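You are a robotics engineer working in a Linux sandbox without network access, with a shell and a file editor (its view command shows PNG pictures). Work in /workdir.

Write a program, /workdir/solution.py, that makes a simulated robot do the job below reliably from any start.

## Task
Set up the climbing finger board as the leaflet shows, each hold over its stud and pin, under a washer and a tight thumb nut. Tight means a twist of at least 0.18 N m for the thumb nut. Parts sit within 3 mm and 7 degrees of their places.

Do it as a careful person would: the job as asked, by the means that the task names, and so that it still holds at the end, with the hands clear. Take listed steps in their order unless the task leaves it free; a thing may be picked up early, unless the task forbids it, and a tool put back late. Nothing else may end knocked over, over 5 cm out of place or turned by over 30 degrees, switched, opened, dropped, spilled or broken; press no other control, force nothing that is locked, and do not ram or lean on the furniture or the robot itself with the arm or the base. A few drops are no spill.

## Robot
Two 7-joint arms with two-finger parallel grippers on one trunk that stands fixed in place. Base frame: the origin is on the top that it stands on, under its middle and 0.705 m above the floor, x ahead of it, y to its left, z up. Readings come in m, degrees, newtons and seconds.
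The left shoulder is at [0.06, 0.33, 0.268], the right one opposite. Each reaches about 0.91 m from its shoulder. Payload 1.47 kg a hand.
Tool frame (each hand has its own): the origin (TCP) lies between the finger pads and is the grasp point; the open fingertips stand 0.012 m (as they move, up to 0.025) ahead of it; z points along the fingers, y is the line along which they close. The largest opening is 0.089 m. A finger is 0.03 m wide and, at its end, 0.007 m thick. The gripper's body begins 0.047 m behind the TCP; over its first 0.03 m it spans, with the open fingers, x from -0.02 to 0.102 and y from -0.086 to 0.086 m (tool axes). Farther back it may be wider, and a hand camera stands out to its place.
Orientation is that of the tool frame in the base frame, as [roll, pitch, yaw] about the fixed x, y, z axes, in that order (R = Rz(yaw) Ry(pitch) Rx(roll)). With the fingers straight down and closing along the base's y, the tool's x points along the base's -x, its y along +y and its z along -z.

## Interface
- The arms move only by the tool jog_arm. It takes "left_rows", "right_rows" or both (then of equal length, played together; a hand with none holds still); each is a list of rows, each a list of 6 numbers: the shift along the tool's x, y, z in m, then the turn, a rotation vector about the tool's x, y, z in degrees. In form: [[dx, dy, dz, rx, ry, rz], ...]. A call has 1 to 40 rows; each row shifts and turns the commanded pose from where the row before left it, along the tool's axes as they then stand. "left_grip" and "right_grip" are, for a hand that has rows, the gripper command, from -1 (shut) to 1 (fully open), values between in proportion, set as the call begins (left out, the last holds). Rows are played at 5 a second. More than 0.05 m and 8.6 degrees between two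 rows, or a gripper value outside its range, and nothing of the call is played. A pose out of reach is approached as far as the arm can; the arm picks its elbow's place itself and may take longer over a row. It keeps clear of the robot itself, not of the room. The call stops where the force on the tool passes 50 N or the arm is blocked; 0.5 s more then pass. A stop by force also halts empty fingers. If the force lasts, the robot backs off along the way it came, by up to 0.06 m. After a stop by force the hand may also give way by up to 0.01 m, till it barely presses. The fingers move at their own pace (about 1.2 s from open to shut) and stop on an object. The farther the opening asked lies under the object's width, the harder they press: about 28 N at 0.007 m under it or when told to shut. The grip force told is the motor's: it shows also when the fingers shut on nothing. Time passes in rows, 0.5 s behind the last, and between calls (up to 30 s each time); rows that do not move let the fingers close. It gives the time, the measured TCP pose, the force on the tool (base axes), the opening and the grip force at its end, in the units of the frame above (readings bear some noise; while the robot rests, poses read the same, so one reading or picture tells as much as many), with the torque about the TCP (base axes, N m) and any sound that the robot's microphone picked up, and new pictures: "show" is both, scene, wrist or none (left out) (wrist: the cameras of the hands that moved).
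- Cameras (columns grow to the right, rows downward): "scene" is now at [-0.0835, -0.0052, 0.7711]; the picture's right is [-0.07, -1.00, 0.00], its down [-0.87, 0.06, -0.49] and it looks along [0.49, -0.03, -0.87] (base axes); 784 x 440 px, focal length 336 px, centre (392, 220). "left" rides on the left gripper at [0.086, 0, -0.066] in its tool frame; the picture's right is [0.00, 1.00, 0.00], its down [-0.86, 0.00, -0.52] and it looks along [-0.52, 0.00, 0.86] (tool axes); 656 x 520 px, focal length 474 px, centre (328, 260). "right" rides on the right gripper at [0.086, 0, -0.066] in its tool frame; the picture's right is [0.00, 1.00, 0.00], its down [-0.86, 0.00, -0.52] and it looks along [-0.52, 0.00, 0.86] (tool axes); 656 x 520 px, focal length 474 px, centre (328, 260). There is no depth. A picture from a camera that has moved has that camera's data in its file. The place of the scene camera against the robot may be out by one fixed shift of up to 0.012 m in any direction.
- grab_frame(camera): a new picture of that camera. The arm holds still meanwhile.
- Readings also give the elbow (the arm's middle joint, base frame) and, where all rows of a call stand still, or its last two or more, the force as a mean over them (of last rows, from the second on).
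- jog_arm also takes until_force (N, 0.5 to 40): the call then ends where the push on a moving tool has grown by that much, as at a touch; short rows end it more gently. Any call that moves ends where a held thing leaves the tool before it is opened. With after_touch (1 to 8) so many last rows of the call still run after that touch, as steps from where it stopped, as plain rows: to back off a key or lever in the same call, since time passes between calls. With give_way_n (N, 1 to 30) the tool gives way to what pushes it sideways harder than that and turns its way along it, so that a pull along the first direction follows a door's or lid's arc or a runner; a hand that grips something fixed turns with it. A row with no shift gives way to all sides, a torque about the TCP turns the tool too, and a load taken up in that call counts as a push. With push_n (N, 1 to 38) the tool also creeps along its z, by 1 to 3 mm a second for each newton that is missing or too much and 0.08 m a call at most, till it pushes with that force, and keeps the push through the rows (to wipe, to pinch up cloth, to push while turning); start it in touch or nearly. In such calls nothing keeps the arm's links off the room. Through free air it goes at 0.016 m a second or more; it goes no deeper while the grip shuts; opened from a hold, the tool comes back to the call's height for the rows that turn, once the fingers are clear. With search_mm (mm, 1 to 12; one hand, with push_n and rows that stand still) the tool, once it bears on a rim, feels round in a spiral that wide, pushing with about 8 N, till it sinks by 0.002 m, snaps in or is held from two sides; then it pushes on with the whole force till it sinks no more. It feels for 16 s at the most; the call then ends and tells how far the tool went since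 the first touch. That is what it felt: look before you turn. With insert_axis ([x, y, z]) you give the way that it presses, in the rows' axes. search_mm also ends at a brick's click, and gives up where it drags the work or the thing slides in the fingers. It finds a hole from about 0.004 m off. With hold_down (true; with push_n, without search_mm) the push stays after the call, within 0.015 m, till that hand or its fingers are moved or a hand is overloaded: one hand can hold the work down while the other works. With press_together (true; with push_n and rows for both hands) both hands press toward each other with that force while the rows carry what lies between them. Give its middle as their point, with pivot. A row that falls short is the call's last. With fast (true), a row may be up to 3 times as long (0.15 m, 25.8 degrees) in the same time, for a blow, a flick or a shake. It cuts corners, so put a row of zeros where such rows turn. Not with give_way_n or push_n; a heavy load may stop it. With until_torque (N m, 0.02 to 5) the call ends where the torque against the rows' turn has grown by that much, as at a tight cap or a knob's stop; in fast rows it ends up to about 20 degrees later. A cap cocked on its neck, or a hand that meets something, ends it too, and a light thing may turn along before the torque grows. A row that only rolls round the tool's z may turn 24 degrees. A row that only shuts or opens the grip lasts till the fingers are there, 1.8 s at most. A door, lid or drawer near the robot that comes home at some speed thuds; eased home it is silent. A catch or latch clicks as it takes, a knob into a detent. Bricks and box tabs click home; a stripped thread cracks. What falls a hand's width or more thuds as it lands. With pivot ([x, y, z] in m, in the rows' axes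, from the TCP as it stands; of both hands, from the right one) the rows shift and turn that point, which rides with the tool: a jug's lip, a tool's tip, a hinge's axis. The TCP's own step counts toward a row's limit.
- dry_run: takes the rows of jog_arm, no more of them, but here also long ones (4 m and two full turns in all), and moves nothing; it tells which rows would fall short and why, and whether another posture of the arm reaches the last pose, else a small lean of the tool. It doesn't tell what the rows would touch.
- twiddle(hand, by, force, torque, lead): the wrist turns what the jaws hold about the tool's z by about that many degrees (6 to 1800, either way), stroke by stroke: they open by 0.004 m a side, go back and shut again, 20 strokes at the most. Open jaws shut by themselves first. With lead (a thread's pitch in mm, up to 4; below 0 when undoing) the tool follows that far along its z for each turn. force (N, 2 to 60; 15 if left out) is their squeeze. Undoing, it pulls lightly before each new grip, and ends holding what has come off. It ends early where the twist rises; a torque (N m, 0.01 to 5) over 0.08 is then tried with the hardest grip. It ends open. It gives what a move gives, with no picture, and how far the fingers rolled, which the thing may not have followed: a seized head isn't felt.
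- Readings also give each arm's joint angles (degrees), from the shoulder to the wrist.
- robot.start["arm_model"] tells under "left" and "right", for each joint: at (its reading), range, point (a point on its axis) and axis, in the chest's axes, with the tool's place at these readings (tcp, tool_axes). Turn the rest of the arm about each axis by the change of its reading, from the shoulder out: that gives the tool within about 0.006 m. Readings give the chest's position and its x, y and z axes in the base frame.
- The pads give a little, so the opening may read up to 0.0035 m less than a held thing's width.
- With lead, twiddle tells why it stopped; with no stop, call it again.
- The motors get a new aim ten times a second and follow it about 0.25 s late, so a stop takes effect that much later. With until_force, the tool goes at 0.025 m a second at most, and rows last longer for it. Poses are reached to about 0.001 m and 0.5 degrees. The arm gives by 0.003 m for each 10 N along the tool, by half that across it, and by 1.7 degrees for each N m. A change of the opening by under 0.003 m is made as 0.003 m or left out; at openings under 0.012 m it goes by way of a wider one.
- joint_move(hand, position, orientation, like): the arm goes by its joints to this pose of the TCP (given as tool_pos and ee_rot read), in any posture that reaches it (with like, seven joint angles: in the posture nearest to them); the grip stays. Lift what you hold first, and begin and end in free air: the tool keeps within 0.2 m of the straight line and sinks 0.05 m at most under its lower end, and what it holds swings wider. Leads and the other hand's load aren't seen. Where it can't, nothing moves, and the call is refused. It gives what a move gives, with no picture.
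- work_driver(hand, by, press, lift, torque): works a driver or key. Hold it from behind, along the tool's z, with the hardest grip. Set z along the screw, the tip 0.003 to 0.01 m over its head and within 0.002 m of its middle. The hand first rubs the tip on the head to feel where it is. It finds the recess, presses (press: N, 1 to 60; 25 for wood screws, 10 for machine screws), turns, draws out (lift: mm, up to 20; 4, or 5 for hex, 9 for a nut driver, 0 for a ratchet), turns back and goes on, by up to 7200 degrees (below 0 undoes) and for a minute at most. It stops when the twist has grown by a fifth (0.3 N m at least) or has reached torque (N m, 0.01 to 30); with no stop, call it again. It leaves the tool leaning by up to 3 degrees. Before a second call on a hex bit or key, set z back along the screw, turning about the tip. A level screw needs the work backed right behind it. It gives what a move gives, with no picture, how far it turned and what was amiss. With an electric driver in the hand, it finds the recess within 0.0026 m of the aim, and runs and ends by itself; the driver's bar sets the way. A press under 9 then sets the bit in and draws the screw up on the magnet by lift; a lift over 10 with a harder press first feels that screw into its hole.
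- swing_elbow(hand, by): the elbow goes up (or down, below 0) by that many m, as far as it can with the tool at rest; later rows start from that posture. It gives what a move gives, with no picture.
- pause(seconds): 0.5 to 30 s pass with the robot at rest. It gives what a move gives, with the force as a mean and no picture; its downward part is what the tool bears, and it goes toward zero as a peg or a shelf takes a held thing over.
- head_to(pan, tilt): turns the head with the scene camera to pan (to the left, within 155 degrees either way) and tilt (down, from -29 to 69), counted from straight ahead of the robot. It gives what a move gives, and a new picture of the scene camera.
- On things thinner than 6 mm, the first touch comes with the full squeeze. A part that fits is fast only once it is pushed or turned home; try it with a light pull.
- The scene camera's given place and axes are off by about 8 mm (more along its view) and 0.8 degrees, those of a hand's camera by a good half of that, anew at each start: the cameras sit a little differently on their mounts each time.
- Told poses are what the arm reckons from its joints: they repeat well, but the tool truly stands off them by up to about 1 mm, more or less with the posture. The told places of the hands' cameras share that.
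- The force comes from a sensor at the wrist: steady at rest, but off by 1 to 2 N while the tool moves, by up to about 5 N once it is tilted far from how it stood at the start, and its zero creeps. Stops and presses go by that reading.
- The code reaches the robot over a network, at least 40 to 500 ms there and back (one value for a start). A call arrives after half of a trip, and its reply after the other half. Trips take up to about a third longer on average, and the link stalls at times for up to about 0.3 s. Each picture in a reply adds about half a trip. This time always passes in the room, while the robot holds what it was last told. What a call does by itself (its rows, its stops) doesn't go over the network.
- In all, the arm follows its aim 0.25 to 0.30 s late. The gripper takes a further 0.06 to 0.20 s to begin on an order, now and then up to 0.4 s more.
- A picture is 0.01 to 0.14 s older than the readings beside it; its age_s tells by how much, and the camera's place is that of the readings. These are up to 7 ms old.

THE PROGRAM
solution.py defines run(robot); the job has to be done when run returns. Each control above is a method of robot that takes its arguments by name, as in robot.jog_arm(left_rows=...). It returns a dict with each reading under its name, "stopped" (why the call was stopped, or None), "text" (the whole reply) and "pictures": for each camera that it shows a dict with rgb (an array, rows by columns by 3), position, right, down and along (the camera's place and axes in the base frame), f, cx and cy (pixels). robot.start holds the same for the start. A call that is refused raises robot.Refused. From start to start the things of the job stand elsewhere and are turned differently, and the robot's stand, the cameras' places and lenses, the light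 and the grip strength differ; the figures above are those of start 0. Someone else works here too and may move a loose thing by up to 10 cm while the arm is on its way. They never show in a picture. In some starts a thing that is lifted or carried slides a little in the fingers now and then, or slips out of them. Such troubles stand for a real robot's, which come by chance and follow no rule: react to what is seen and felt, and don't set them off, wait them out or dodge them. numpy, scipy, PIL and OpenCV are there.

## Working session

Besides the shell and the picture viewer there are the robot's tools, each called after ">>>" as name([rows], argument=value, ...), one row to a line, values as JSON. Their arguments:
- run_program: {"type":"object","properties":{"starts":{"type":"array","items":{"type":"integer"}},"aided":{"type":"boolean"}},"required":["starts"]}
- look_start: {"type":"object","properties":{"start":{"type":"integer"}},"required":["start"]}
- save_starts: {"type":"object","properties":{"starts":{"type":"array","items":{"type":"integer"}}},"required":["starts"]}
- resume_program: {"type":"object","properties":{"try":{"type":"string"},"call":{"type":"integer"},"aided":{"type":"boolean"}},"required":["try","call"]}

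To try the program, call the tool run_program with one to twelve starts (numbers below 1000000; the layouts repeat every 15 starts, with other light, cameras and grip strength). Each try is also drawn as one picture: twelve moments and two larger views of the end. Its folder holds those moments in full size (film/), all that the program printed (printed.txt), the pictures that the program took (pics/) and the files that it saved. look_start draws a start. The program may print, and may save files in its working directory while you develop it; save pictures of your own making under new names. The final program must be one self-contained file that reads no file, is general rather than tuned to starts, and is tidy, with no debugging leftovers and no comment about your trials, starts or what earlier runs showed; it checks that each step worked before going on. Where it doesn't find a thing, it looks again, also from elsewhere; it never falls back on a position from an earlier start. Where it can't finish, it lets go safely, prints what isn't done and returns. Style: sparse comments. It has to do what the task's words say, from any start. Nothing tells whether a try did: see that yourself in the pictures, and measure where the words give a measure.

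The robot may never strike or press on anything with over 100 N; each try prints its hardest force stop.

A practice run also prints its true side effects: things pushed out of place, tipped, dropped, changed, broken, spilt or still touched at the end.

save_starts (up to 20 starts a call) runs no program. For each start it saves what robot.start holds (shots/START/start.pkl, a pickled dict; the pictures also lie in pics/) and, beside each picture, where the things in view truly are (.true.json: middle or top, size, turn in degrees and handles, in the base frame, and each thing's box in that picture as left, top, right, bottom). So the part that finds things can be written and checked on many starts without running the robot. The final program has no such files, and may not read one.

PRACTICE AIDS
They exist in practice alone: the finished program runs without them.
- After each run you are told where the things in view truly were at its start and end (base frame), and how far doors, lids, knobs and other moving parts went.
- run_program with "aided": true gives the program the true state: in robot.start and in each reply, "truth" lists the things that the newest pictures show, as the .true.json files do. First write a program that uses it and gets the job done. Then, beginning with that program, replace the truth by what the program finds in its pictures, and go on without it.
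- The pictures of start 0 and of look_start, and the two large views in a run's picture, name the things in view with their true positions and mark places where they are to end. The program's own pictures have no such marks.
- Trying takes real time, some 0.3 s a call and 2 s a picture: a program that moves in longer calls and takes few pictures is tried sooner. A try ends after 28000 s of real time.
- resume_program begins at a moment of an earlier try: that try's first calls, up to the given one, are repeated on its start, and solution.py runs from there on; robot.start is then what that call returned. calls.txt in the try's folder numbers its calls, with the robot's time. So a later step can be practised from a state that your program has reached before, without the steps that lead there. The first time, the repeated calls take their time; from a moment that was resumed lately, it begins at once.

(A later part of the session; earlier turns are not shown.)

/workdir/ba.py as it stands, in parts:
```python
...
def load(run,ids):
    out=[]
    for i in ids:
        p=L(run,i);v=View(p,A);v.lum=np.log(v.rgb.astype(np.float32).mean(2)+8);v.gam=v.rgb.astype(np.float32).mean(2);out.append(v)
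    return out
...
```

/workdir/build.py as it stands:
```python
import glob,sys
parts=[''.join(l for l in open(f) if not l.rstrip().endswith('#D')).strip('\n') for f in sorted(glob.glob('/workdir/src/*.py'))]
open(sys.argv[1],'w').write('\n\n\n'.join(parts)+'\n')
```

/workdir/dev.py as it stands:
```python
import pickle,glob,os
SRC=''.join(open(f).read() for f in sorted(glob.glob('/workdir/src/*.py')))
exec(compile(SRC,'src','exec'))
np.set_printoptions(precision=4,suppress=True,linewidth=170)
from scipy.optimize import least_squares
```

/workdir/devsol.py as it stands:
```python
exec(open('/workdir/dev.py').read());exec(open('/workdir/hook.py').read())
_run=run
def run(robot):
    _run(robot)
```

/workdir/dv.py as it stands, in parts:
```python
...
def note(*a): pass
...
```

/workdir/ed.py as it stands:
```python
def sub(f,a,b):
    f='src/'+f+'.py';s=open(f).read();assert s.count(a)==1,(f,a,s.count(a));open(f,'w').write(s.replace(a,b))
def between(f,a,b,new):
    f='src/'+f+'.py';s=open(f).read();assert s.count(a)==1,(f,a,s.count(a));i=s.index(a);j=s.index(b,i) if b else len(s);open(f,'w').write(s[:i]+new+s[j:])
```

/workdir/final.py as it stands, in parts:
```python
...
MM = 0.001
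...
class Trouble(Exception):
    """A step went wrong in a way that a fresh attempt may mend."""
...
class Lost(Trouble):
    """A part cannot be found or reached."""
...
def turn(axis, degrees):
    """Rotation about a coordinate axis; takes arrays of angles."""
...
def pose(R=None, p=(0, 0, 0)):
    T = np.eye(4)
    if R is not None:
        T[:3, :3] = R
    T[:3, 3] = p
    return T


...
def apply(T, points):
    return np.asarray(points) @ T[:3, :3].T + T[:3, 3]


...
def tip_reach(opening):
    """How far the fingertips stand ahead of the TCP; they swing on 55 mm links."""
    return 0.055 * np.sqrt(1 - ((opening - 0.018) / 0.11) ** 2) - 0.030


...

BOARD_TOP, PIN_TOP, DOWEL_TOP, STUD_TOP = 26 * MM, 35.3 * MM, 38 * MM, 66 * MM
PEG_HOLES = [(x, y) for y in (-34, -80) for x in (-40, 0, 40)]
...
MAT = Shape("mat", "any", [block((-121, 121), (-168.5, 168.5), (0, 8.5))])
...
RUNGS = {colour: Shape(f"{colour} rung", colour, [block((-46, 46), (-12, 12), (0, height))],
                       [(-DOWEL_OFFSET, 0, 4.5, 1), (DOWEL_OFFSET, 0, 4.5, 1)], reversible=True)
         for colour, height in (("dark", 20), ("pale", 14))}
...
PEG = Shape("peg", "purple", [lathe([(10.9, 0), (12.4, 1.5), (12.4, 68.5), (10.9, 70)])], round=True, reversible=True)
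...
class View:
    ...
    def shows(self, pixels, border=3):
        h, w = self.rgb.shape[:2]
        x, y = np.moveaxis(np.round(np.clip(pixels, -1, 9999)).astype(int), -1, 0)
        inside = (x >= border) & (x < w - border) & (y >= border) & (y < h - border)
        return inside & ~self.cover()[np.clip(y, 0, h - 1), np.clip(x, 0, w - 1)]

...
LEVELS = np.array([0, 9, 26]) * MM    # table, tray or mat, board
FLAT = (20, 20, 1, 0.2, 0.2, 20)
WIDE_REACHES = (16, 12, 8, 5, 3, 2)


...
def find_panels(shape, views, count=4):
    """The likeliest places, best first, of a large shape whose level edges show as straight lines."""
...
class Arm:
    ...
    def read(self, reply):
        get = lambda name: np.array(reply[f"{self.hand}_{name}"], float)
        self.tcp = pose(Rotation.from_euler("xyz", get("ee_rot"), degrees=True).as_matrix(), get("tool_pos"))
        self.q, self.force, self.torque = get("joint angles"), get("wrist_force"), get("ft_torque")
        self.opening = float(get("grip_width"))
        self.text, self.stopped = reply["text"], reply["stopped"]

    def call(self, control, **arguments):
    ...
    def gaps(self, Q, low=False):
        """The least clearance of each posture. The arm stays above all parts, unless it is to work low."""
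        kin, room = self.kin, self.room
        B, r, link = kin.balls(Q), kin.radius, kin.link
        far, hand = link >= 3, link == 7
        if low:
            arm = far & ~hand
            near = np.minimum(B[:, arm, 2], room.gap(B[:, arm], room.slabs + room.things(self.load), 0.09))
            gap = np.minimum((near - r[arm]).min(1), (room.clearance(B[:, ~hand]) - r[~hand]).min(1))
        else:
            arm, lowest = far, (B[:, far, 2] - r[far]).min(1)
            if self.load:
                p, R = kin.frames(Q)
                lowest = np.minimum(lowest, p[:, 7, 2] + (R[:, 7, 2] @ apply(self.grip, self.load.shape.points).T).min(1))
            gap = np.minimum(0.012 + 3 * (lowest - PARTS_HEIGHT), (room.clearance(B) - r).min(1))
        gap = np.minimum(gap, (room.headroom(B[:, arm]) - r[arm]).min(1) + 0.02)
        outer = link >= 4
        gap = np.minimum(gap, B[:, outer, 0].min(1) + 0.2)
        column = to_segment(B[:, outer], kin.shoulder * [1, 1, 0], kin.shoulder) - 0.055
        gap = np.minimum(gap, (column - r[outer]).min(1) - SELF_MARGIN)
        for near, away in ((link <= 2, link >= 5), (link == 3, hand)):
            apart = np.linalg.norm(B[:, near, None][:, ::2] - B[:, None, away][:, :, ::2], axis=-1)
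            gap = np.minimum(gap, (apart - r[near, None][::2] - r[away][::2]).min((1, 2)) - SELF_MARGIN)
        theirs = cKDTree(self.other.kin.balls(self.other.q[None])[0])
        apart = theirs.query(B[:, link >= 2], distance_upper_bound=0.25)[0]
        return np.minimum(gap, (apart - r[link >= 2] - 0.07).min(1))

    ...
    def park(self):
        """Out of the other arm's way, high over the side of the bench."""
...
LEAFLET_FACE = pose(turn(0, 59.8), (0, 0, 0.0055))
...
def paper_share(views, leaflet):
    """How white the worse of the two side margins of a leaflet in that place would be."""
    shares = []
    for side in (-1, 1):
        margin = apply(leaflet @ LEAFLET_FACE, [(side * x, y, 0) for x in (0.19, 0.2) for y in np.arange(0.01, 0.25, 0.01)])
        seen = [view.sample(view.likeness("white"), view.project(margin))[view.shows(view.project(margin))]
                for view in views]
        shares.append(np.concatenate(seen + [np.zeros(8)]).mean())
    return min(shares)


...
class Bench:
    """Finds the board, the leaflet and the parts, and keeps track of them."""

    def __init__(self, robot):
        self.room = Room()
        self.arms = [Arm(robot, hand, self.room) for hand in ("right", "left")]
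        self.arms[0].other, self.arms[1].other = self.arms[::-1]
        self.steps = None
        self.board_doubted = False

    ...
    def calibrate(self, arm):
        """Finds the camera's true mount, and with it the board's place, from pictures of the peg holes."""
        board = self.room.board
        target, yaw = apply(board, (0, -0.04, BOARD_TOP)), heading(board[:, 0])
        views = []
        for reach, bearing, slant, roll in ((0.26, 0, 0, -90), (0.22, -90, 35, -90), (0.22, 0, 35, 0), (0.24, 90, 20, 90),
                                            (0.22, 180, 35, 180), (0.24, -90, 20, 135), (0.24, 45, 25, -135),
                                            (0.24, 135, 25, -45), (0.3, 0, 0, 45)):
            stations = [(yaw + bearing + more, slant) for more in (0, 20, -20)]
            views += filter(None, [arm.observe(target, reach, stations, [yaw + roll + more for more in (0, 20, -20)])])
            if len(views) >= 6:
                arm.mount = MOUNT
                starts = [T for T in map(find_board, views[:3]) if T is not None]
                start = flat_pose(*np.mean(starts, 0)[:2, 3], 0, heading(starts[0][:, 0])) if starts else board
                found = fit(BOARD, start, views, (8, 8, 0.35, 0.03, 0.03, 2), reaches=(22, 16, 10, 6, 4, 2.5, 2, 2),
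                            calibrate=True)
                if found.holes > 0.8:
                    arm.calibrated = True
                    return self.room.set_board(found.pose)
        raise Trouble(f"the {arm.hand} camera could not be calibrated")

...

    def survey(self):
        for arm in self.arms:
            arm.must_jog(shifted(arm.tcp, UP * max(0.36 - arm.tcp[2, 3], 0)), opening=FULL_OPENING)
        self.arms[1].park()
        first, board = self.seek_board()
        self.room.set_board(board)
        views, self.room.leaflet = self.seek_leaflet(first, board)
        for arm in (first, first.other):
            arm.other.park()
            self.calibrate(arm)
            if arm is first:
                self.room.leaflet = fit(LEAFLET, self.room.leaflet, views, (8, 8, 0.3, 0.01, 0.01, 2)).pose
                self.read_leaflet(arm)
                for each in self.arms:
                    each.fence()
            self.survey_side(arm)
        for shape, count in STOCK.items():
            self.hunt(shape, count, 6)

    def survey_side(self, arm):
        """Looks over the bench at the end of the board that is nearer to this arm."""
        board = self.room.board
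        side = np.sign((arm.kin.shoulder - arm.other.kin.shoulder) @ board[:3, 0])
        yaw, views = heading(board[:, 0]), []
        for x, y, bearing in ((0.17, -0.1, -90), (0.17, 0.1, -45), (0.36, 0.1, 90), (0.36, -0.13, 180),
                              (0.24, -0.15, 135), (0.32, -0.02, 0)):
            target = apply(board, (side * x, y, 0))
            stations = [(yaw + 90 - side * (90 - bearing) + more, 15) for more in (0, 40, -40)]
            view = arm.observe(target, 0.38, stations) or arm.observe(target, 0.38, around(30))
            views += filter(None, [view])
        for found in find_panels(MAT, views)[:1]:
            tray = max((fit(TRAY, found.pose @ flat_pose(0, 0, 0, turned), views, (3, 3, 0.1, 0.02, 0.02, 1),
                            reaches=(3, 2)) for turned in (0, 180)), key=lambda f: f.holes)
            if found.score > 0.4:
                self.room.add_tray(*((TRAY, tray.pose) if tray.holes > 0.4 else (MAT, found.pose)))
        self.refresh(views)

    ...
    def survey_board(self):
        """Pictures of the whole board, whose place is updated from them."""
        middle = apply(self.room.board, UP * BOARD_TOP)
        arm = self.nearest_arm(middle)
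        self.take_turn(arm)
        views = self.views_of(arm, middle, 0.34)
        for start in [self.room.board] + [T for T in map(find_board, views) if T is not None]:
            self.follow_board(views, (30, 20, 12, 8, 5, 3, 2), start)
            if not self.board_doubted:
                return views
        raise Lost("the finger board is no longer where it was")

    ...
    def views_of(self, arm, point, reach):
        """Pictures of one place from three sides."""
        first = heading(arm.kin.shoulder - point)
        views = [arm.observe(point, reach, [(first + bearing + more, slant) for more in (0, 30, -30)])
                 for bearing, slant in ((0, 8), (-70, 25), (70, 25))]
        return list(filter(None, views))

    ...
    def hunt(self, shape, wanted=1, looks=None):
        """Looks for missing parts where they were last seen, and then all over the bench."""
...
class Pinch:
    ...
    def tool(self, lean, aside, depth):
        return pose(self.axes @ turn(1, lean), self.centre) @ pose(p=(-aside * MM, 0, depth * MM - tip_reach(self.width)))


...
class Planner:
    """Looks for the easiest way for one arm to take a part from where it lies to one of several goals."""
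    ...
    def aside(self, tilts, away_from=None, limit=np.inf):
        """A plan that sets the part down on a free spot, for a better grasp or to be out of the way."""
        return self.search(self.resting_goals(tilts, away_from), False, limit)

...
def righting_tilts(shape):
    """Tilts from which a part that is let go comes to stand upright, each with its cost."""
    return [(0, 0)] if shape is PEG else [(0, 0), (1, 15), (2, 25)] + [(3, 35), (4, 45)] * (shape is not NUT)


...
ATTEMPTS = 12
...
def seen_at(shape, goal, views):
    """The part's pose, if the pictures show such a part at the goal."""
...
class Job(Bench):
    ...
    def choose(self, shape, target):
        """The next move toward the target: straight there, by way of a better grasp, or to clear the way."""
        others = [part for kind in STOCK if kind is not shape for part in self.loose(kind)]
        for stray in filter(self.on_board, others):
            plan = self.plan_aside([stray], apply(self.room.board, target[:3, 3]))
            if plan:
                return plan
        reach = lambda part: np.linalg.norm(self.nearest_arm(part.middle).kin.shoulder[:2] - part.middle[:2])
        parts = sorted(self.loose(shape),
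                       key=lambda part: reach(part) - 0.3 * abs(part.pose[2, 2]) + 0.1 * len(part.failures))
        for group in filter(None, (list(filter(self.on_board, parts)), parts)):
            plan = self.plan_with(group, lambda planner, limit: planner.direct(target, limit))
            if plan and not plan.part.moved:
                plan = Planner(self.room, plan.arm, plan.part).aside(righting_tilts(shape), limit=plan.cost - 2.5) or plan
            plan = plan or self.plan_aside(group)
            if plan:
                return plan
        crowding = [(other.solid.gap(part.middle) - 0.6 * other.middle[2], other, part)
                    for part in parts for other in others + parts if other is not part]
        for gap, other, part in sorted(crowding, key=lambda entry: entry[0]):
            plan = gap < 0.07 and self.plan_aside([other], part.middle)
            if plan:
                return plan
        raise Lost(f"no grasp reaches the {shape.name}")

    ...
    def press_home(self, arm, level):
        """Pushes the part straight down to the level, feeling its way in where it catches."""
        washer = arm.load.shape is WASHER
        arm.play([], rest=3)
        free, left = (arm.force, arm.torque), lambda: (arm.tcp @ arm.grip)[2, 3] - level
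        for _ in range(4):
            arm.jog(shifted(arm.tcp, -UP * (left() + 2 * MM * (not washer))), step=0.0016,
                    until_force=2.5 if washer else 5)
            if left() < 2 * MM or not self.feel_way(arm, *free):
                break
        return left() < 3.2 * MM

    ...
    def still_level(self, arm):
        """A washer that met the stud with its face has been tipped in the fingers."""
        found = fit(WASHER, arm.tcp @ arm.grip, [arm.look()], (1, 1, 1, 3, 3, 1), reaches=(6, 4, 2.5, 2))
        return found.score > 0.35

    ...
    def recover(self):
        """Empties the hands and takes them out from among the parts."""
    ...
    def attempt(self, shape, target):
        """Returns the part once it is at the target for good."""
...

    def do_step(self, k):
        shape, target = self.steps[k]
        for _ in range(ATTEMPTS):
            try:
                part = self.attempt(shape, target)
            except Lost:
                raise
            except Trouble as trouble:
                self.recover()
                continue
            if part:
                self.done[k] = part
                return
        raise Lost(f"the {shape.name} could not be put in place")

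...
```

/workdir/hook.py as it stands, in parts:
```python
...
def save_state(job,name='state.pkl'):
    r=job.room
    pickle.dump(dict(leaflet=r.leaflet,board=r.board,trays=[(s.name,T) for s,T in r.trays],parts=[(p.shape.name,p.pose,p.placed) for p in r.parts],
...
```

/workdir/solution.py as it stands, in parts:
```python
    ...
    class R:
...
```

```bash
cd /workdir && python - <<'EOF'
from ed import *
sub('e1_find','FLAT = (20, 20, 1, 0.2, 0.2, 20)\nWIDE_REACHES = (16, 12, 8, 5, 3, 2)\n','')
sub('c_shapes','BOARD_TOP, PIN_TOP, DOWEL_TOP, STUD_TOP = 26 * MM, 35.3 * MM, 38 * MM, 66 * MM','BOARD_TOP, DOWEL_TOP, STUD_TOP = 26 * MM, 38 * MM, 66 * MM')
sub('g_arm','''                lowest = np.minimum(lowest, p[:, 7, 2] + (R[:, 7, 2] @ apply(self.grip, self.load.shape.points).T).min(1))
''','''                held = apply(self.grip, self.load.shape.points)
                lowest = np.minimum(lowest, p[:, 7, 2] + (R[:, 7, 2] @ held.T).min(1))
''')
sub('g_arm','        self.text, self.stopped = reply["text"], reply["stopped"]\n','        self.stopped = reply["stopped"]\n        self.text = reply["text"]  #D\n')
sub('h_survey','''        margin = apply(leaflet @ LEAFLET_FACE, [(side * x, y, 0) for x in (0.19, 0.2) for y in np.arange(0.01, 0.25, 0.01)])
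''','''        strip = [(side * x, y, 0) for x in (0.19, 0.2) for y in np.arange(0.01, 0.25, 0.01)]
        margin = apply(leaflet @ LEAFLET_FACE, strip)
''')
sub('h_survey','''        for reach, bearing, slant, roll in ((0.26, 0, 0, -90), (0.22, -90, 35, -90), (0.22, 0, 35, 0), (0.24, 90, 20, 90),
                                            (0.22, 180, 35, 180), (0.24, -90, 20, 135), (0.24, 45, 25, -135),
                                            (0.24, 135, 25, -45), (0.3, 0, 0, 45)):
''','''        for reach, bearing, slant, roll in ((0.26, 0, 0, -90), (0.22, -90, 35, -90), (0.22, 0, 35, 0),
                                            (0.24, 90, 20, 90), (0.22, 180, 35, 180), (0.24, -90, 20, 135),
                                            (0.24, 45, 25, -135), (0.24, 135, 25, -45), (0.3, 0, 0, 45)):
''')
sub('i_plan','''        return pose(self.axes @ turn(1, lean), self.centre) @ pose(p=(-aside * MM, 0, depth * MM - tip_reach(self.width)))
''','''        offset = (-aside * MM, 0, depth * MM - tip_reach(self.width))
        return pose(self.axes @ turn(1, lean), self.centre) @ pose(p=offset)
''')
sub('j_job','''                plan = Planner(self.room, plan.arm, plan.part).aside(righting_tilts(shape), limit=plan.cost - 2.5) or plan
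''','''                planner = Planner(self.room, plan.arm, plan.part)
                plan = planner.aside(righting_tilts(shape), limit=plan.cost - 2.5) or plan
''')
sub('j_job','return left() < 3.2 * MM','return left() < (8 if arm.load.shape is PEG else 3.2) * MM')
sub('j_job','return found.score > 0.35','return found.score > 0.5')
sub('h_survey','''    def survey(self):
        for arm in self.arms:
''','''    def survey(self):
        self.room.trays = []
        for arm in self.arms:
''')
sub('h_survey','''            views += filter(None, [view])
        for found in find_panels(MAT''','''            views += filter(None, [view])
        if len(views) < 2:
            raise Trouble(f"the {arm.hand} camera cannot look over the bench")
        for found in find_panels(MAT''')
sub('h_survey','''        views = self.views_of(arm, middle, 0.34)
''','''        views = self.views_of(arm, middle, 0.34)
        if not views:
            raise Trouble("the finger board cannot be looked over")
''')
between('j_job','    def do_step(self, k):',None,'''    def persist(self, action, attempts):
        """The action's first result, or None; the hands are cleared after each attempt that goes wrong."""
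        for left in reversed(range(attempts)):
            try:
                result = action()
            except Trouble as trouble:
                note('TROUBLE', trouble)  #D
                if isinstance(trouble, Lost) or not left:
                    raise
                self.recover()
                continue
            if result:
                return result
        return None

    def do_step(self, k):
        shape, target = self.steps[k]
        part = self.persist(lambda: self.attempt(shape, target), ATTEMPTS)
        if not part:
            raise Lost(f"the {shape.name} could not be put in place")
        self.done[k] = part

    def inspect(self):
        """Looks the board over, and reopens the step of each rung or peg that is not seen at its place."""
        views = self.persist(self.survey_board, 3)
        for k, part in list(self.done.items()):
            if (part.shape is PEG or part.shape in RUNGS.values()) and seen_at(part.shape, part.pose, views) is None:
                part.placed, part.doubted = False, True
                del self.done[k]

    def build(self):
        for k in range(len(self.steps)):
            if k not in self.done:
                save_state(self, f'state{k}.pkl'); note('STEP', k)  #D
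                self.do_step(k)

    def work(self):
        self.persist(self.survey, 3)
        self.build()
        self.inspect()
        self.build()

    def withdraw(self):
        self.recover()
        for arm in self.arms:
            arm.park()

    def undone(self):
        if not self.steps:
            return "the whole set-up"
        return ", ".join(shape.name for k, (shape, _) in enumerate(self.steps) if k not in self.done) or "the last check"


def run(robot):
    job = Job(robot)
    try:
        job.work()
    except Exception as trouble:
        print(f"Stopped: {trouble}. Not done: {job.undone()}.")
        import traceback; note(traceback.format_exc())  #D
    try:
        job.withdraw()
    except Trouble as trouble:
        print(f"The arms are not parked: {trouble}.")
    save_state(job)  #D
''')
sub('j_job','''        return ", ".join(shape.name for k, (shape, _) in enumerate(self.steps) if k not in self.done) or "the last check"
''','''        left = [shape.name for k, (shape, _) in enumerate(self.steps) if k not in self.done]
        return ", ".join(left) or "the last check"
''')
sub('h_survey','''    def survey(self):
''','''    def survey(self):
        """Finds the board, the leaflet and the parts; returns the steps that the leaflet shows."""
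''')
sub('h_survey','''            self.hunt(shape, count, 6)
''','''            self.hunt(shape, count, 6)
        return self.steps
''')
sub('h_survey','"""Finds the board, the leaflet and the parts, and keeps track of them."""','"""Keeps track of the board, the leaflet and the parts."""')
EOF
python build.py final.py && awk 'length>120{print FILENAME":"FNR": "length}' final.py; python -c "
import ast;ast.parse(open('/workdir/final.py').read())"; grep -n "note(\|show(\|save_state" final.py; cp devsol.py solution.py; cp -r src src_bak6
```

```text
(no output)
```

>>> run_program(starts=[62,64,65,36,41,31,33,38])

```text
start 62: the program ran to its end; ended at 1617 s after 666 calls; force stops 0; side effects: none; picture: runs/024_start62/film.png
truly, at the start (base frame, m): thick washer middle [0.683, 0.148, 0.018], turned 45.0 degrees; blue climbing hold middle [0.232, -0.325, 0.02], turned 156.0 degrees; thick washer middle [0.724, 0.19, 0.018], turned 45.0 degrees; yellow climbing hold middle [0.166, -0.187, 0.02], turned 45.0 degrees; thick washer middle [0.765, 0.231, 0.018], turned 45.0 degrees; green climbing hold middle [0.389, -0.209, 0.02], turned -116.0 degrees; thick washer middle [0.806, 0.272, 0.018], turned 45.0 degrees; dark finger rung middle [0.175, -0.069, 0.019], turned 45.0 degrees; climbing peg middle [0.703, 0.383, 0.044], turned -1.0 degrees; climbing peg middle [0.527, 0.351, 0.044], turned 106.0 degrees; climbing peg middle [0.617, 0.303, 0.044], turned -17.0 degrees; thumb nut middle [0.829, 0.221, 0.013], turned -112.0 degrees; thumb nut middle [0.777, 0.161, 0.01], turned 95.0 degrees; thumb nut middle [0.552, 0.245, 0.017], turned -142.0 degrees; thumb nut middle [0.709, 0.279, 0.017], turned -17.0 degrees; finger board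 leaflet middle [0.239, 0.27, 0.133], turned 45.0 degrees
truly, at the end (base frame, m): red climbing hold middle [0.294, 0.057, 0.037], turned 45.0 degrees; thick washer middle [0.301, 0.05, 0.05], turned 48.0 degrees; blue climbing hold middle [0.451, 0.207, 0.037], turned 135.0 degrees; thick washer middle [0.456, 0.212, 0.05], turned 34.0 degrees; yellow climbing hold middle [0.382, -0.021, 0.037], turned -45.0 degrees; thick washer middle [0.377, -0.026, 0.05], turned 28.0 degrees; green climbing hold middle [0.534, 0.133, 0.037], turned -135.0 degrees; thick washer middle [0.53, 0.137, 0.05], turned 29.0 degrees; dark finger rung middle [0.36, 0.149, 0.036], turned 45.0 degrees; pale finger rung middle [0.397, 0.112, 0.033], turned 45.0 degrees; climbing peg middle [0.5, 0.066, 0.041], turned -7.0 degrees; climbing peg middle [0.439, 0.069, 0.041], turned 121.0 degrees; climbing peg middle [0.443, 0.009, 0.041], turned -12.0 degrees; thumb nut middle [0.53, 0.137, 0.06], turned -117.0 degrees; thumb nut middle [0.377, -0.026, 0.06], turned 82.0 degrees; thumb nut middle [0.301, 0.05, 0.06], turned -155.0 degrees
truly, parts that move: coffee mill crank turns from 0 (shut) to 360 (open) degrees: 0 at the start, 0 to 0 on the way, 0 at the end; coffee mill drawer slides from 0 (shut) to 75 (open) mm: 0 at the start, 0 to 0 on the way, 0 at the end

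start 64: the program ran to its end; ended at 1761 s after 732 calls; force stops 0; side effects: none; picture: runs/024_start64/film.png
truly, at the start (base frame, m): red climbing hold middle [0.253, -0.106, 0.02], turned 53.0 degrees; thick washer middle [0.683, 0.148, 0.018], turned 45.0 degrees; blue climbing hold middle [0.239, -0.344, 0.02], turned 77.0 degrees; thick washer middle [0.724, 0.19, 0.018], turned 45.0 degrees; yellow climbing hold middle [0.166, -0.187, 0.02], turned 45.0 degrees; thick washer middle [0.765, 0.231, 0.018], turned 45.0 degrees; green climbing hold middle [0.319, -0.218, 0.02], turned -162.0 degrees; thick washer middle [0.806, 0.272, 0.018], turned 45.0 degrees; dark finger rung middle [0.175, -0.069, 0.019], turned 45.0 degrees; pale finger rung middle [0.262, -0.272, 0.016], turned 135.0 degrees; climbing peg middle [0.61, 0.274, 0.044], turned 11.0 degrees; climbing peg middle [0.701, 0.284, 0.044], turned 174.0 degrees; climbing peg middle [0.493, 0.33, 0.044], turned 44.0 degrees; thumb nut middle [0.798, 0.168, 0.014], turned -137.0 degrees; thumb nut middle [0.756, 0.143, 0.01], turned 69.0 degrees; thumb nut middle [0.605, 0.457, 0.017], turned 140.0 degrees
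truly, at the end (base frame, m): red climbing hold middle [0.293, 0.055, 0.037], turned 45.0 degrees; thick washer middle [0.299, 0.049, 0.05], turned 50.0 degrees; blue climbing hold middle [0.448, 0.207, 0.037], turned 136.0 degrees; thick washer middle [0.452, 0.212, 0.05], turned 35.0 degrees; yellow climbing hold middle [0.381, -0.02, 0.037], turned -45.0 degrees; thick washer middle [0.377, -0.026, 0.05], turned 35.0 degrees; green climbing hold middle [0.531, 0.135, 0.037], turned -134.0 degrees; thick washer middle [0.528, 0.139, 0.05], turned 36.0 degrees; dark finger rung middle [0.358, 0.148, 0.036], turned 45.0 degrees; pale finger rung middle [0.395, 0.112, 0.033], turned -134.0 degrees; climbing peg middle [0.442, 0.01, 0.041], turned 13.0 degrees; climbing peg middle [0.498, 0.067, 0.041], turned 164.0 degrees; climbing peg middle [0.438, 0.07, 0.041], turned 35.0 degrees; thumb nut middle [0.528, 0.139, 0.06], turned -87.0 degrees; thumb nut middle [0.376, -0.027, 0.06], turned 62.0 degrees; thumb nut middle [0.299, 0.049, 0.06], turned 119.0 degrees

start 65: the program ran to its end; ended at 1364 s after 538 calls; force stops 0; side effects: none; picture: runs/024_start65/film.png
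truly, at the start (base frame, m): thick washer middle [0.683, 0.148, 0.018], turned 45.0 degrees; blue climbing hold middle [0.185, -0.277, 0.02], turned -38.0 degrees; thick washer middle [0.724, 0.19, 0.018], turned 45.0 degrees; thick washer middle [0.765, 0.231, 0.018], turned 45.0 degrees; green climbing hold middle [0.313, -0.28, 0.02], turned 105.0 degrees; thick washer middle [0.806, 0.272, 0.018], turned 45.0 degrees; dark finger rung middle [0.175, -0.069, 0.019], turned 45.0 degrees; pale finger rung middle [0.072, -0.116, 0.016], turned -126.0 degrees; climbing peg middle [0.71, 0.413, 0.044], turned -41.0 degrees; climbing peg middle [0.556, 0.357, 0.044], turned 27.0 degrees; climbing peg middle [0.635, 0.441, 0.044], turned 4.0 degrees; thumb nut middle [0.666, 0.331, 0.017], turned -85.0 degrees; thumb nut middle [0.632, 0.365, 0.017], turned 39.0 degrees; thumb nut middle [0.782, 0.361, 0.01], turned -132.0 degrees; thumb nut middle [0.878, 0.268, 0.008], turned -150.0 degrees; finger board leaflet middle [0.239, 0.27, 0.133], turned 45.0 degrees
truly, at the end (base frame, m): red climbing hold middle [0.294, 0.057, 0.037], turned 44.0 degrees; blue climbing hold middle [0.452, 0.207, 0.037], turned 135.0 degrees; yellow climbing hold middle [0.383, -0.021, 0.037], turned -46.0 degrees; thick washer middle [0.377, -0.026, 0.05], turned 54.0 degrees; green climbing hold middle [0.534, 0.134, 0.037], turned -135.0 degrees; dark finger rung middle [0.36, 0.149, 0.036], turned 45.0 degrees; pale finger rung middle [0.397, 0.112, 0.033], turned -135.0 degrees; climbing peg middle [0.71, 0.413, 0.044], turned -41.0 degrees; climbing peg middle [0.556, 0.357, 0.044], turned 27.0 degrees; climbing peg middle [0.635, 0.441, 0.044], turned 4.0 degrees; thumb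 nut middle [0.377, -0.026, 0.06], turned -154.0 degrees; thumb nut middle [0.878, 0.268, 0.008], turned -150.0 degrees; coffee dripper middle [0.616, 0.767, 0.159], turned -55.0 degrees; finger board leaflet middle [0.243, 0.269, 0.133], turned 46.0 degrees
truly, parts that move: coffee mill crank turns from 0 (shut) to 360 (open) degrees: 0 at the start, 0 to 0 on the way, 0 at the end; coffee mill drawer slides from 0 (shut) to 75 (open) mm: 0 at the start, 0 to 0 on the way, 0 at the end
Stopped: no grasp reaches the thumb nut. Not done: thumb nut, peg, peg, peg.

start 36: the program ran to its end; ended at 1679 s after 674 calls; force stops 0; side effects: none; picture: runs/024_start36/film.png
truly, at the start (base frame, m): thick washer middle [0.683, 0.148, 0.018], turned 45.0 degrees; blue climbing hold middle [0.333, -0.246, 0.02], turned 114.0 degrees; thick washer middle [0.724, 0.19, 0.018], turned 45.0 degrees; yellow climbing hold middle [0.166, -0.187, 0.02], turned 45.0 degrees; thick washer middle [0.765, 0.231, 0.018], turned 45.0 degrees; green climbing hold middle [0.413, -0.191, 0.019], turned -149.0 degrees; thick washer middle [0.806, 0.272, 0.018], turned 45.0 degrees; pale finger rung middle [0.092, -0.071, 0.016], turned 45.0 degrees; climbing peg middle [0.585, 0.327, 0.044], turned -147.0 degrees; climbing peg middle [0.783, 0.308, 0.044], turned 168.0 degrees; climbing peg middle [0.641, 0.446, 0.044], turned 75.0 degrees; thumb nut middle [0.611, 0.266, 0.017], turned 11.0 degrees; thumb nut middle [0.559, 0.238, 0.017], turned -33.0 degrees; thumb nut middle [0.791, 0.183, 0.013], turned -125.0 degrees; thumb nut middle [0.712, 0.346, 0.017], turned -175.0 degrees; finger board leaflet middle [0.239, 0.27, 0.133], turned 45.0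 degrees
truly, at the end (base frame, m): red climbing hold middle [0.293, 0.056, 0.037], turned 45.0 degrees; blue climbing hold middle [0.45, 0.206, 0.037], turned 135.0 degrees; thick washer middle [0.454, 0.211, 0.05], turned 53.0 degrees; yellow climbing hold middle [0.381, -0.022, 0.037], turned -45.0 degrees; thick washer middle [0.376, -0.027, 0.05], turned 40.0 degrees; green climbing hold middle [0.532, 0.133, 0.037], turned -135.0 degrees; thick washer middle [0.528, 0.137, 0.05], turned 42.0 degrees; dark finger rung middle [0.359, 0.148, 0.036], turned -135.0 degrees; pale finger rung middle [0.396, 0.112, 0.033], turned -136.0 degrees; climbing peg middle [0.438, 0.07, 0.041], turned -148.0 degrees; climbing peg middle [0.499, 0.065, 0.041], turned 172.0 degrees; climbing peg middle [0.443, 0.009, 0.041], turned 93.0 degrees; thumb nut middle [0.454, 0.211, 0.06], turned -3.0 degrees; thumb nut middle [0.3, 0.049, 0.06], turned -33.0 degrees; thumb nut middle [0.529, 0.137, 0.06], turned -132.0 degrees; thumb nut middle [0.376, -0.027, 0.06], turned 176.0 degrees
truly, parts that move: coffee mill drawer slides from 0 (shut) to 75 (open) mm: 0 at the start, 0 to 0 on the way, 0 at the end; coffee mill crank turns from 0 (shut) to 360 (open) degrees: 0 at the start, 0 to 0 on the way, 0 at the end

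start 41: the program ran to its end; ended at 1704 s after 700 calls; force stops 0; side effects: none; picture: runs/024_start41/film.png
truly, at the start (base frame, m): red climbing hold middle [0.235, -0.106, 0.02], turned 103.0 degrees; thick washer middle [0.683, 0.148, 0.018], turned 45.0 degrees; blue climbing hold middle [0.268, -0.311, 0.02], turned 97.0 degrees; thick washer middle [0.724, 0.19, 0.018], turned 45.0 degrees; yellow climbing hold middle [0.166, -0.187, 0.02], turned 45.0 degrees; thick washer middle [0.765, 0.231, 0.018], turned 45.0 degrees; green climbing hold middle [0.357, -0.228, 0.02], turned 5.0 degrees; thick washer middle [0.806, 0.272, 0.018], turned 45.0 degrees; dark finger rung middle [0.126, -0.045, 0.019], turned 146.0 degrees; pale finger rung middle [0.074, -0.143, 0.016], turned -109.0 degrees; climbing peg middle [0.578, 0.455, 0.044], turned -28.0 degrees; climbing peg middle [0.632, 0.365, 0.044], turned -104.0 degrees; climbing peg middle [0.505, 0.281, 0.044], turned 4.0 degrees; thumb nut middle [0.682, 0.302, 0.017], turned 93.0 degrees; thumb nut middle [0.631, 0.156, 0.017], turned 128.0 degrees; thumb nut middle [0.711, 0.364, 0.017], turned -18.0 degrees
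truly, at the end (base frame, m): red climbing hold middle [0.293, 0.054, 0.037], turned 45.0 degrees; blue climbing hold middle [0.45, 0.205, 0.037], turned 135.0 degrees; thick washer middle [0.454, 0.211, 0.05], turned 37.0 degrees; yellow climbing hold middle [0.383, -0.023, 0.037], turned -45.0 degrees; thick washer middle [0.377, -0.028, 0.05], turned 35.0 degrees; green climbing hold middle [0.533, 0.133, 0.037], turned -135.0 degrees; thick washer middle [0.529, 0.136, 0.05], turned 44.0 degrees; dark finger rung middle [0.359, 0.147, 0.036], turned -135.0 degrees; pale finger rung middle [0.396, 0.11, 0.033], turned -135.0 degrees; climbing peg middle [0.443, 0.007, 0.041], turned -19.0 degrees; climbing peg middle [0.5, 0.064, 0.041], turned -95.0 degrees; climbing peg middle [0.439, 0.069, 0.041], turned -2.0 degrees; thumb nut middle [0.454, 0.211, 0.06], turned 93.0 degrees; thumb nut middle [0.3, 0.048, 0.06], turned 114.0 degrees; thumb nut middle [0.377, -0.028, 0.06], turned -29.0 degrees; thumb nut middle [0.529, 0.137, 0.06], turned 84.0 degrees
truly, parts that move: coffee mill drawer slides from 0 (shut) to 75 (open) mm: 0 at the start, 0 to 0 on the way, 0 at the end; coffee mill crank turns from 0 (shut) to 360 (open) degrees: 0 at the start, 0 to 0 on the way, 0 at the end

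start 31: the program ran to its end; ended at 539 s after 364 calls; force stops 0; side effects: none; picture: runs/024_start31/film.png
truly, at the start (base frame, m): red climbing hold middle [0.253, -0.106, 0.02], turned 53.0 degrees; thick washer middle [0.683, 0.148, 0.018], turned 45.0 degrees; blue climbing hold middle [0.226, -0.298, 0.02], turned 107.0 degrees; thick washer middle [0.724, 0.19, 0.018], turned 45.0 degrees; yellow climbing hold middle [0.166, -0.187, 0.02], turned 45.0 degrees; thick washer middle [0.765, 0.231, 0.018], turned 45.0 degrees; green climbing hold middle [0.352, -0.242, 0.02], turned 53.0 degrees; thick washer middle [0.806, 0.272, 0.018], turned 45.0 degrees; dark finger rung middle [0.175, -0.069, 0.019], turned 45.0 degrees; pale finger rung middle [0.129, -0.015, 0.016], turned 70.0 degrees; climbing peg middle [0.58, 0.279, 0.044], turned -154.0 degrees; climbing peg middle [0.696, 0.491, 0.012], turned -44.0 degrees; climbing peg middle [0.764, 0.288, 0.044], turned -80.0 degrees; thumb nut middle [0.659, 0.313, 0.017], turned -41.0 degrees; thumb nut middle [0.513, 0.337, 0.017], turned 165.0 degrees; thumb nut middle [0.672, 0.236, 0.017], turned 160.0 degrees
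truly, at the end (base frame, m): red climbing hold middle [0.294, 0.056, 0.037], turned 45.0 degrees; blue climbing hold middle [0.451, 0.206, 0.037], turned 135.0 degrees; yellow climbing hold middle [0.384, -0.021, 0.037], turned -45.0 degrees; green climbing hold middle [0.534, 0.134, 0.037], turned -135.0 degrees; dark finger rung middle [0.36, 0.148, 0.036], turned 45.0 degrees; pale finger rung middle [0.397, 0.112, 0.033], turned 45.0 degrees; climbing peg middle [0.58, 0.279, 0.044], turned -154.0 degrees; climbing peg middle [0.696, 0.491, 0.012], turned -44.0 degrees; climbing peg middle [0.24, -0.077, 0.044], turned -85.0 degrees; thumb nut middle [0.659, 0.313, 0.017], turned -41.0 degrees; thumb nut middle [0.513, 0.337, 0.017], turned 165.0 degrees; thumb nut middle [0.672, 0.236, 0.017], turned 160.0 degrees; thumb nut middle [0.726, 0.374, 0.017], turned -4.0 degrees; coffee dripper middle [0.616, 0.767, 0.159], turned -55.0 degrees; finger board leaflet middle [0.239, 0.27, 0.133], turned 45.0 degrees
Stopped: no grasp reaches the washer. Not done: washer, thumb nut, thumb nut, thumb nut, thumb nut, peg, peg, peg.

start 33: the program ran to its end; ended at 1667 s after 639 calls; force stops 0; side effects: none; picture: runs/024_start33/film.png
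truly, at the start (base frame, m): red climbing hold middle [0.253, -0.106, 0.02], turned 53.0 degrees; thick washer middle [0.683, 0.148, 0.018], turned 45.0 degrees; blue climbing hold middle [0.278, -0.263, 0.02], turned 132.0 degrees; thick washer middle [0.724, 0.19, 0.018], turned 45.0 degrees; yellow climbing hold middle [0.166, -0.187, 0.02], turned 45.0 degrees; thick washer middle [0.765, 0.231, 0.018], turned 45.0 degrees; green climbing hold middle [0.413, -0.196, 0.019], turned 8.0 degrees; thick washer middle [0.806, 0.272, 0.018], turned 45.0 degrees; dark finger rung middle [0.175, -0.069, 0.019], turned 45.0 degrees; pale finger rung middle [0.092, -0.071, 0.016], turned 45.0 degrees; climbing peg middle [0.509, 0.297, 0.044], turned 129.0 degrees; climbing peg middle [0.786, 0.321, 0.044], turned 144.0 degrees; climbing peg middle [0.657, 0.346, 0.044], turned -132.0 degrees; thumb nut middle [0.658, 0.108, 0.01], turned -78.0 degrees; thumb nut middle [0.63, 0.187, 0.017], turned 108.0 degrees; thumb nut middle [0.583, 0.247, 0.017], turned 169.0 degrees
truly, at the end (base frame, m): red climbing hold middle [0.292, 0.059, 0.037], turned 44.0 degrees; blue climbing hold middle [0.45, 0.208, 0.037], turned 135.0 degrees; thick washer middle [0.455, 0.212, 0.05], turned 30.0 degrees; yellow climbing hold middle [0.379, -0.02, 0.037], turned -46.0 degrees; green climbing hold middle [0.532, 0.134, 0.037], turned -136.0 degrees; thick washer middle [0.528, 0.137, 0.05], turned 52.0 degrees; dark finger rung middle [0.358, 0.15, 0.036], turned 45.0 degrees; pale finger rung middle [0.395, 0.113, 0.033], turned 45.0 degrees; climbing peg middle [0.437, 0.071, 0.041], turned 108.0 degrees; climbing peg middle [0.498, 0.066, 0.041], turned 148.0 degrees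; climbing peg middle [0.44, 0.009, 0.041], turned -124.0 degrees; thumb nut middle [0.528, 0.137, 0.06], turned -93.0 degrees; thumb nut middle [0.374, -0.025, 0.06], turned 84.0 degrees; thumb nut middle [0.455, 0.212, 0.06], turned 143.0 degrees; thumb nut middle [0.298, 0.052, 0.06], turned 24.0 degrees; coffee dripper middle [0.616, 0.767, 0.159], turned -55.0 degrees

start 38: the program ran to its end; ended at 1934 s after 641 calls; force stops 0; side effects: none; picture: runs/024_start38/film.png
truly, at the start (base frame, m): red climbing hold middle [0.253, -0.106, 0.02], turned 53.0 degrees; thick washer middle [0.683, 0.148, 0.018], turned 45.0 degrees; blue climbing hold middle [0.228, -0.236, 0.02], turned -56.0 degrees; thick washer middle [0.724, 0.19, 0.018], turned 45.0 degrees; yellow climbing hold middle [0.166, -0.187, 0.02], turned 45.0 degrees; thick washer middle [0.765, 0.231, 0.018], turned 45.0 degrees; green climbing hold middle [0.377, -0.212, 0.02], turned -150.0 degrees; thick washer middle [0.806, 0.272, 0.018], turned 45.0 degrees; dark finger rung middle [0.175, -0.069, 0.019], turned 45.0 degrees; pale finger rung middle [0.081, -0.136, 0.016], turned 171.0 degrees; climbing peg middle [0.753, 0.432, 0.012], turned -44.0 degrees; climbing peg middle [0.652, 0.335, 0.044], turned 17.0 degrees; climbing peg middle [0.599, 0.155, 0.034], turned -60.0 degrees; thumb nut middle [0.615, 0.492, 0.017], turned -116.0 degrees; thumb nut middle [0.71, 0.097, 0.01], turned -33.0 degrees; thumb nut middle [0.625, 0.291, 0.017], turned -75.0 degrees
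truly, at the end (base frame, m): red climbing hold middle [0.294, 0.057, 0.037], turned 45.0 degrees; blue climbing hold middle [0.45, 0.206, 0.037], turned 135.0 degrees; thick washer middle [0.456, 0.212, 0.05], turned 34.0 degrees; yellow climbing hold middle [0.382, -0.021, 0.037], turned -46.0 degrees; thick washer middle [0.376, -0.027, 0.05], turned 27.0 degrees; green climbing hold middle [0.533, 0.134, 0.037], turned -135.0 degrees; thick washer middle [0.529, 0.138, 0.05], turned 39.0 degrees; dark finger rung middle [0.359, 0.149, 0.036], turned 45.0 degrees; pale finger rung middle [0.396, 0.112, 0.033], turned 45.0 degrees; climbing peg middle [0.5, 0.066, 0.041], turned -64.0 degrees; climbing peg middle [0.439, 0.07, 0.041], turned 17.0 degrees; climbing peg middle [0.443, 0.008, 0.041], turned 168.0 degrees; thumb nut middle [0.455, 0.212, 0.06], turned -125.0 degrees; thumb nut middle [0.529, 0.137, 0.06], turned -51.0 degrees; thumb nut middle [0.376, -0.026, 0.06], turned -95.0 degrees; thumb nut middle [0.3, 0.05, 0.06], turned -5.0 degrees
truly, parts that move: coffee mill drawer slides from 0 (shut) to 75 (open) mm: 0 at the start, 0 to 0 on the way, 0 at the end
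```

```bash
cd /workdir; ls runs | tail -20; for d in runs/024_*; do echo "== $d"; grep -E "TROUBLE|SLIP|RECOVER|leant|look_around|Lost|not done" $d/log.txt | cut -c1-200 | head -12; tail -8 $d/printed.txt | cut -c1-250; done
```

```text
018_start35
018_start37
019_start0
020_start26
021_start26
022_start40
022_start45
022_start47
022_start49
022_start50
022_start52
023_start47
024_start31
024_start33
024_start36
024_start38
024_start41
024_start62
024_start64
024_start65
== runs/024_start31
[360 p82 t535 c77] look_around [ 0.24 -0.08  0.04] 3 [] 17
[361 p82 t539 c78] TROUBLE no grasp reaches the washer
<run_path>.Lost: no grasp reaches the washer
Stopped: no grasp reaches the washer. Not done: washer, thumb nut, thumb nut, thumb nut, thumb nut, peg, peg, peg.
== runs/024_start33
[143 p45 t267 c56] SLIP jog_arm stopped in row 9 (right hand): the held thing left the tool; the commanded pose is now the measured one 0.0381 p[282.5 -260.0 60.9] r[180.0 -0.1 42.3]
[143 p45 t267 c56] TROUBLE the blue hold slipped out of the fingers
[151 p48 t277 c56] look_around [ 0.28 -0.26  0.04] 3 [] 17
== runs/024_start36
[466 p100 t1041 c78] TROUBLE the thumb nut is not where it was
[480 p103 t1055 c78] look_around [0.71 0.35 0.02] 3 [] 17
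== runs/024_start38
[402 p92 t925 c71] TROUBLE the thumb nut is not where it was
[410 p95 t937 c72] look_around [0.63 0.29 0.02] 3 [] 17
[557 p127 t1782 c87] TROUBLE the peg has slid too far in the fingers
[574 p131 t1818 c87] look_around [ 0.24 -0.08  0.04] 3 [] 17
== runs/024_start41
[121 p40 t226 c47] TROUBLE the red hold is not where it was
[129 p43 t235 c48] look_around [ 0.24 -0.11  0.02] 3 [] 17
== runs/024_start62
[550 p112 t1282 c83] look_around [ 0.37 -0.18  0.02] 3 [] 17
== runs/024_start64
[542 p109 t1319 c80]    left jog_arm {'until_force': 6, 'left_grip': -0.24943820224719104} | None | left joints allow a turn about the tool's z of: [180.0, -170.0] the left upper arm leant on somethin
[543 p109 t1322 c80]    left jog_arm {'until_force': 6, 'left_grip': -0.24943820224719104} | stopped in row 1 (left hand): the arm was blocked (upper arm on something outside); the commanded po | left
[543 p109 t1322 c80] TROUBLE the left arm fell short: stopped in row 1 (left hand): the arm was blocked (upper arm on something outside); the commanded pose is now the measured one
[565 p112 t1343 c80] look_around [0.8  0.17 0.01] 3 [] 17
[618 p118 t1414 c85] look_around [ 0.25 -0.06  0.02] 3 [] 17
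== runs/024_start65
[523 p108 t1345 c78]    left jog_arm {'until_force': 6} | stopped in row 1 (left hand): the arm was blocked (forearm on something outside); the commanded pose | left joints allow a turn about the tool
[523 p108 t1345 c78] TROUBLE the left arm fell short: stopped in row 1 (left hand): the arm was blocked (forearm on something outside); the commanded pose is now the measured one
[535 p111 t1359 c78] look_around [0.88 0.27 0.01] 3 [] 17
[536 p111 t1364 c82] TROUBLE no grasp reaches the thumb nut
<run_path>.Lost: no grasp reaches the thumb nut
Stopped: no grasp reaches the thumb nut. Not done: thumb nut, peg, peg, peg.
```

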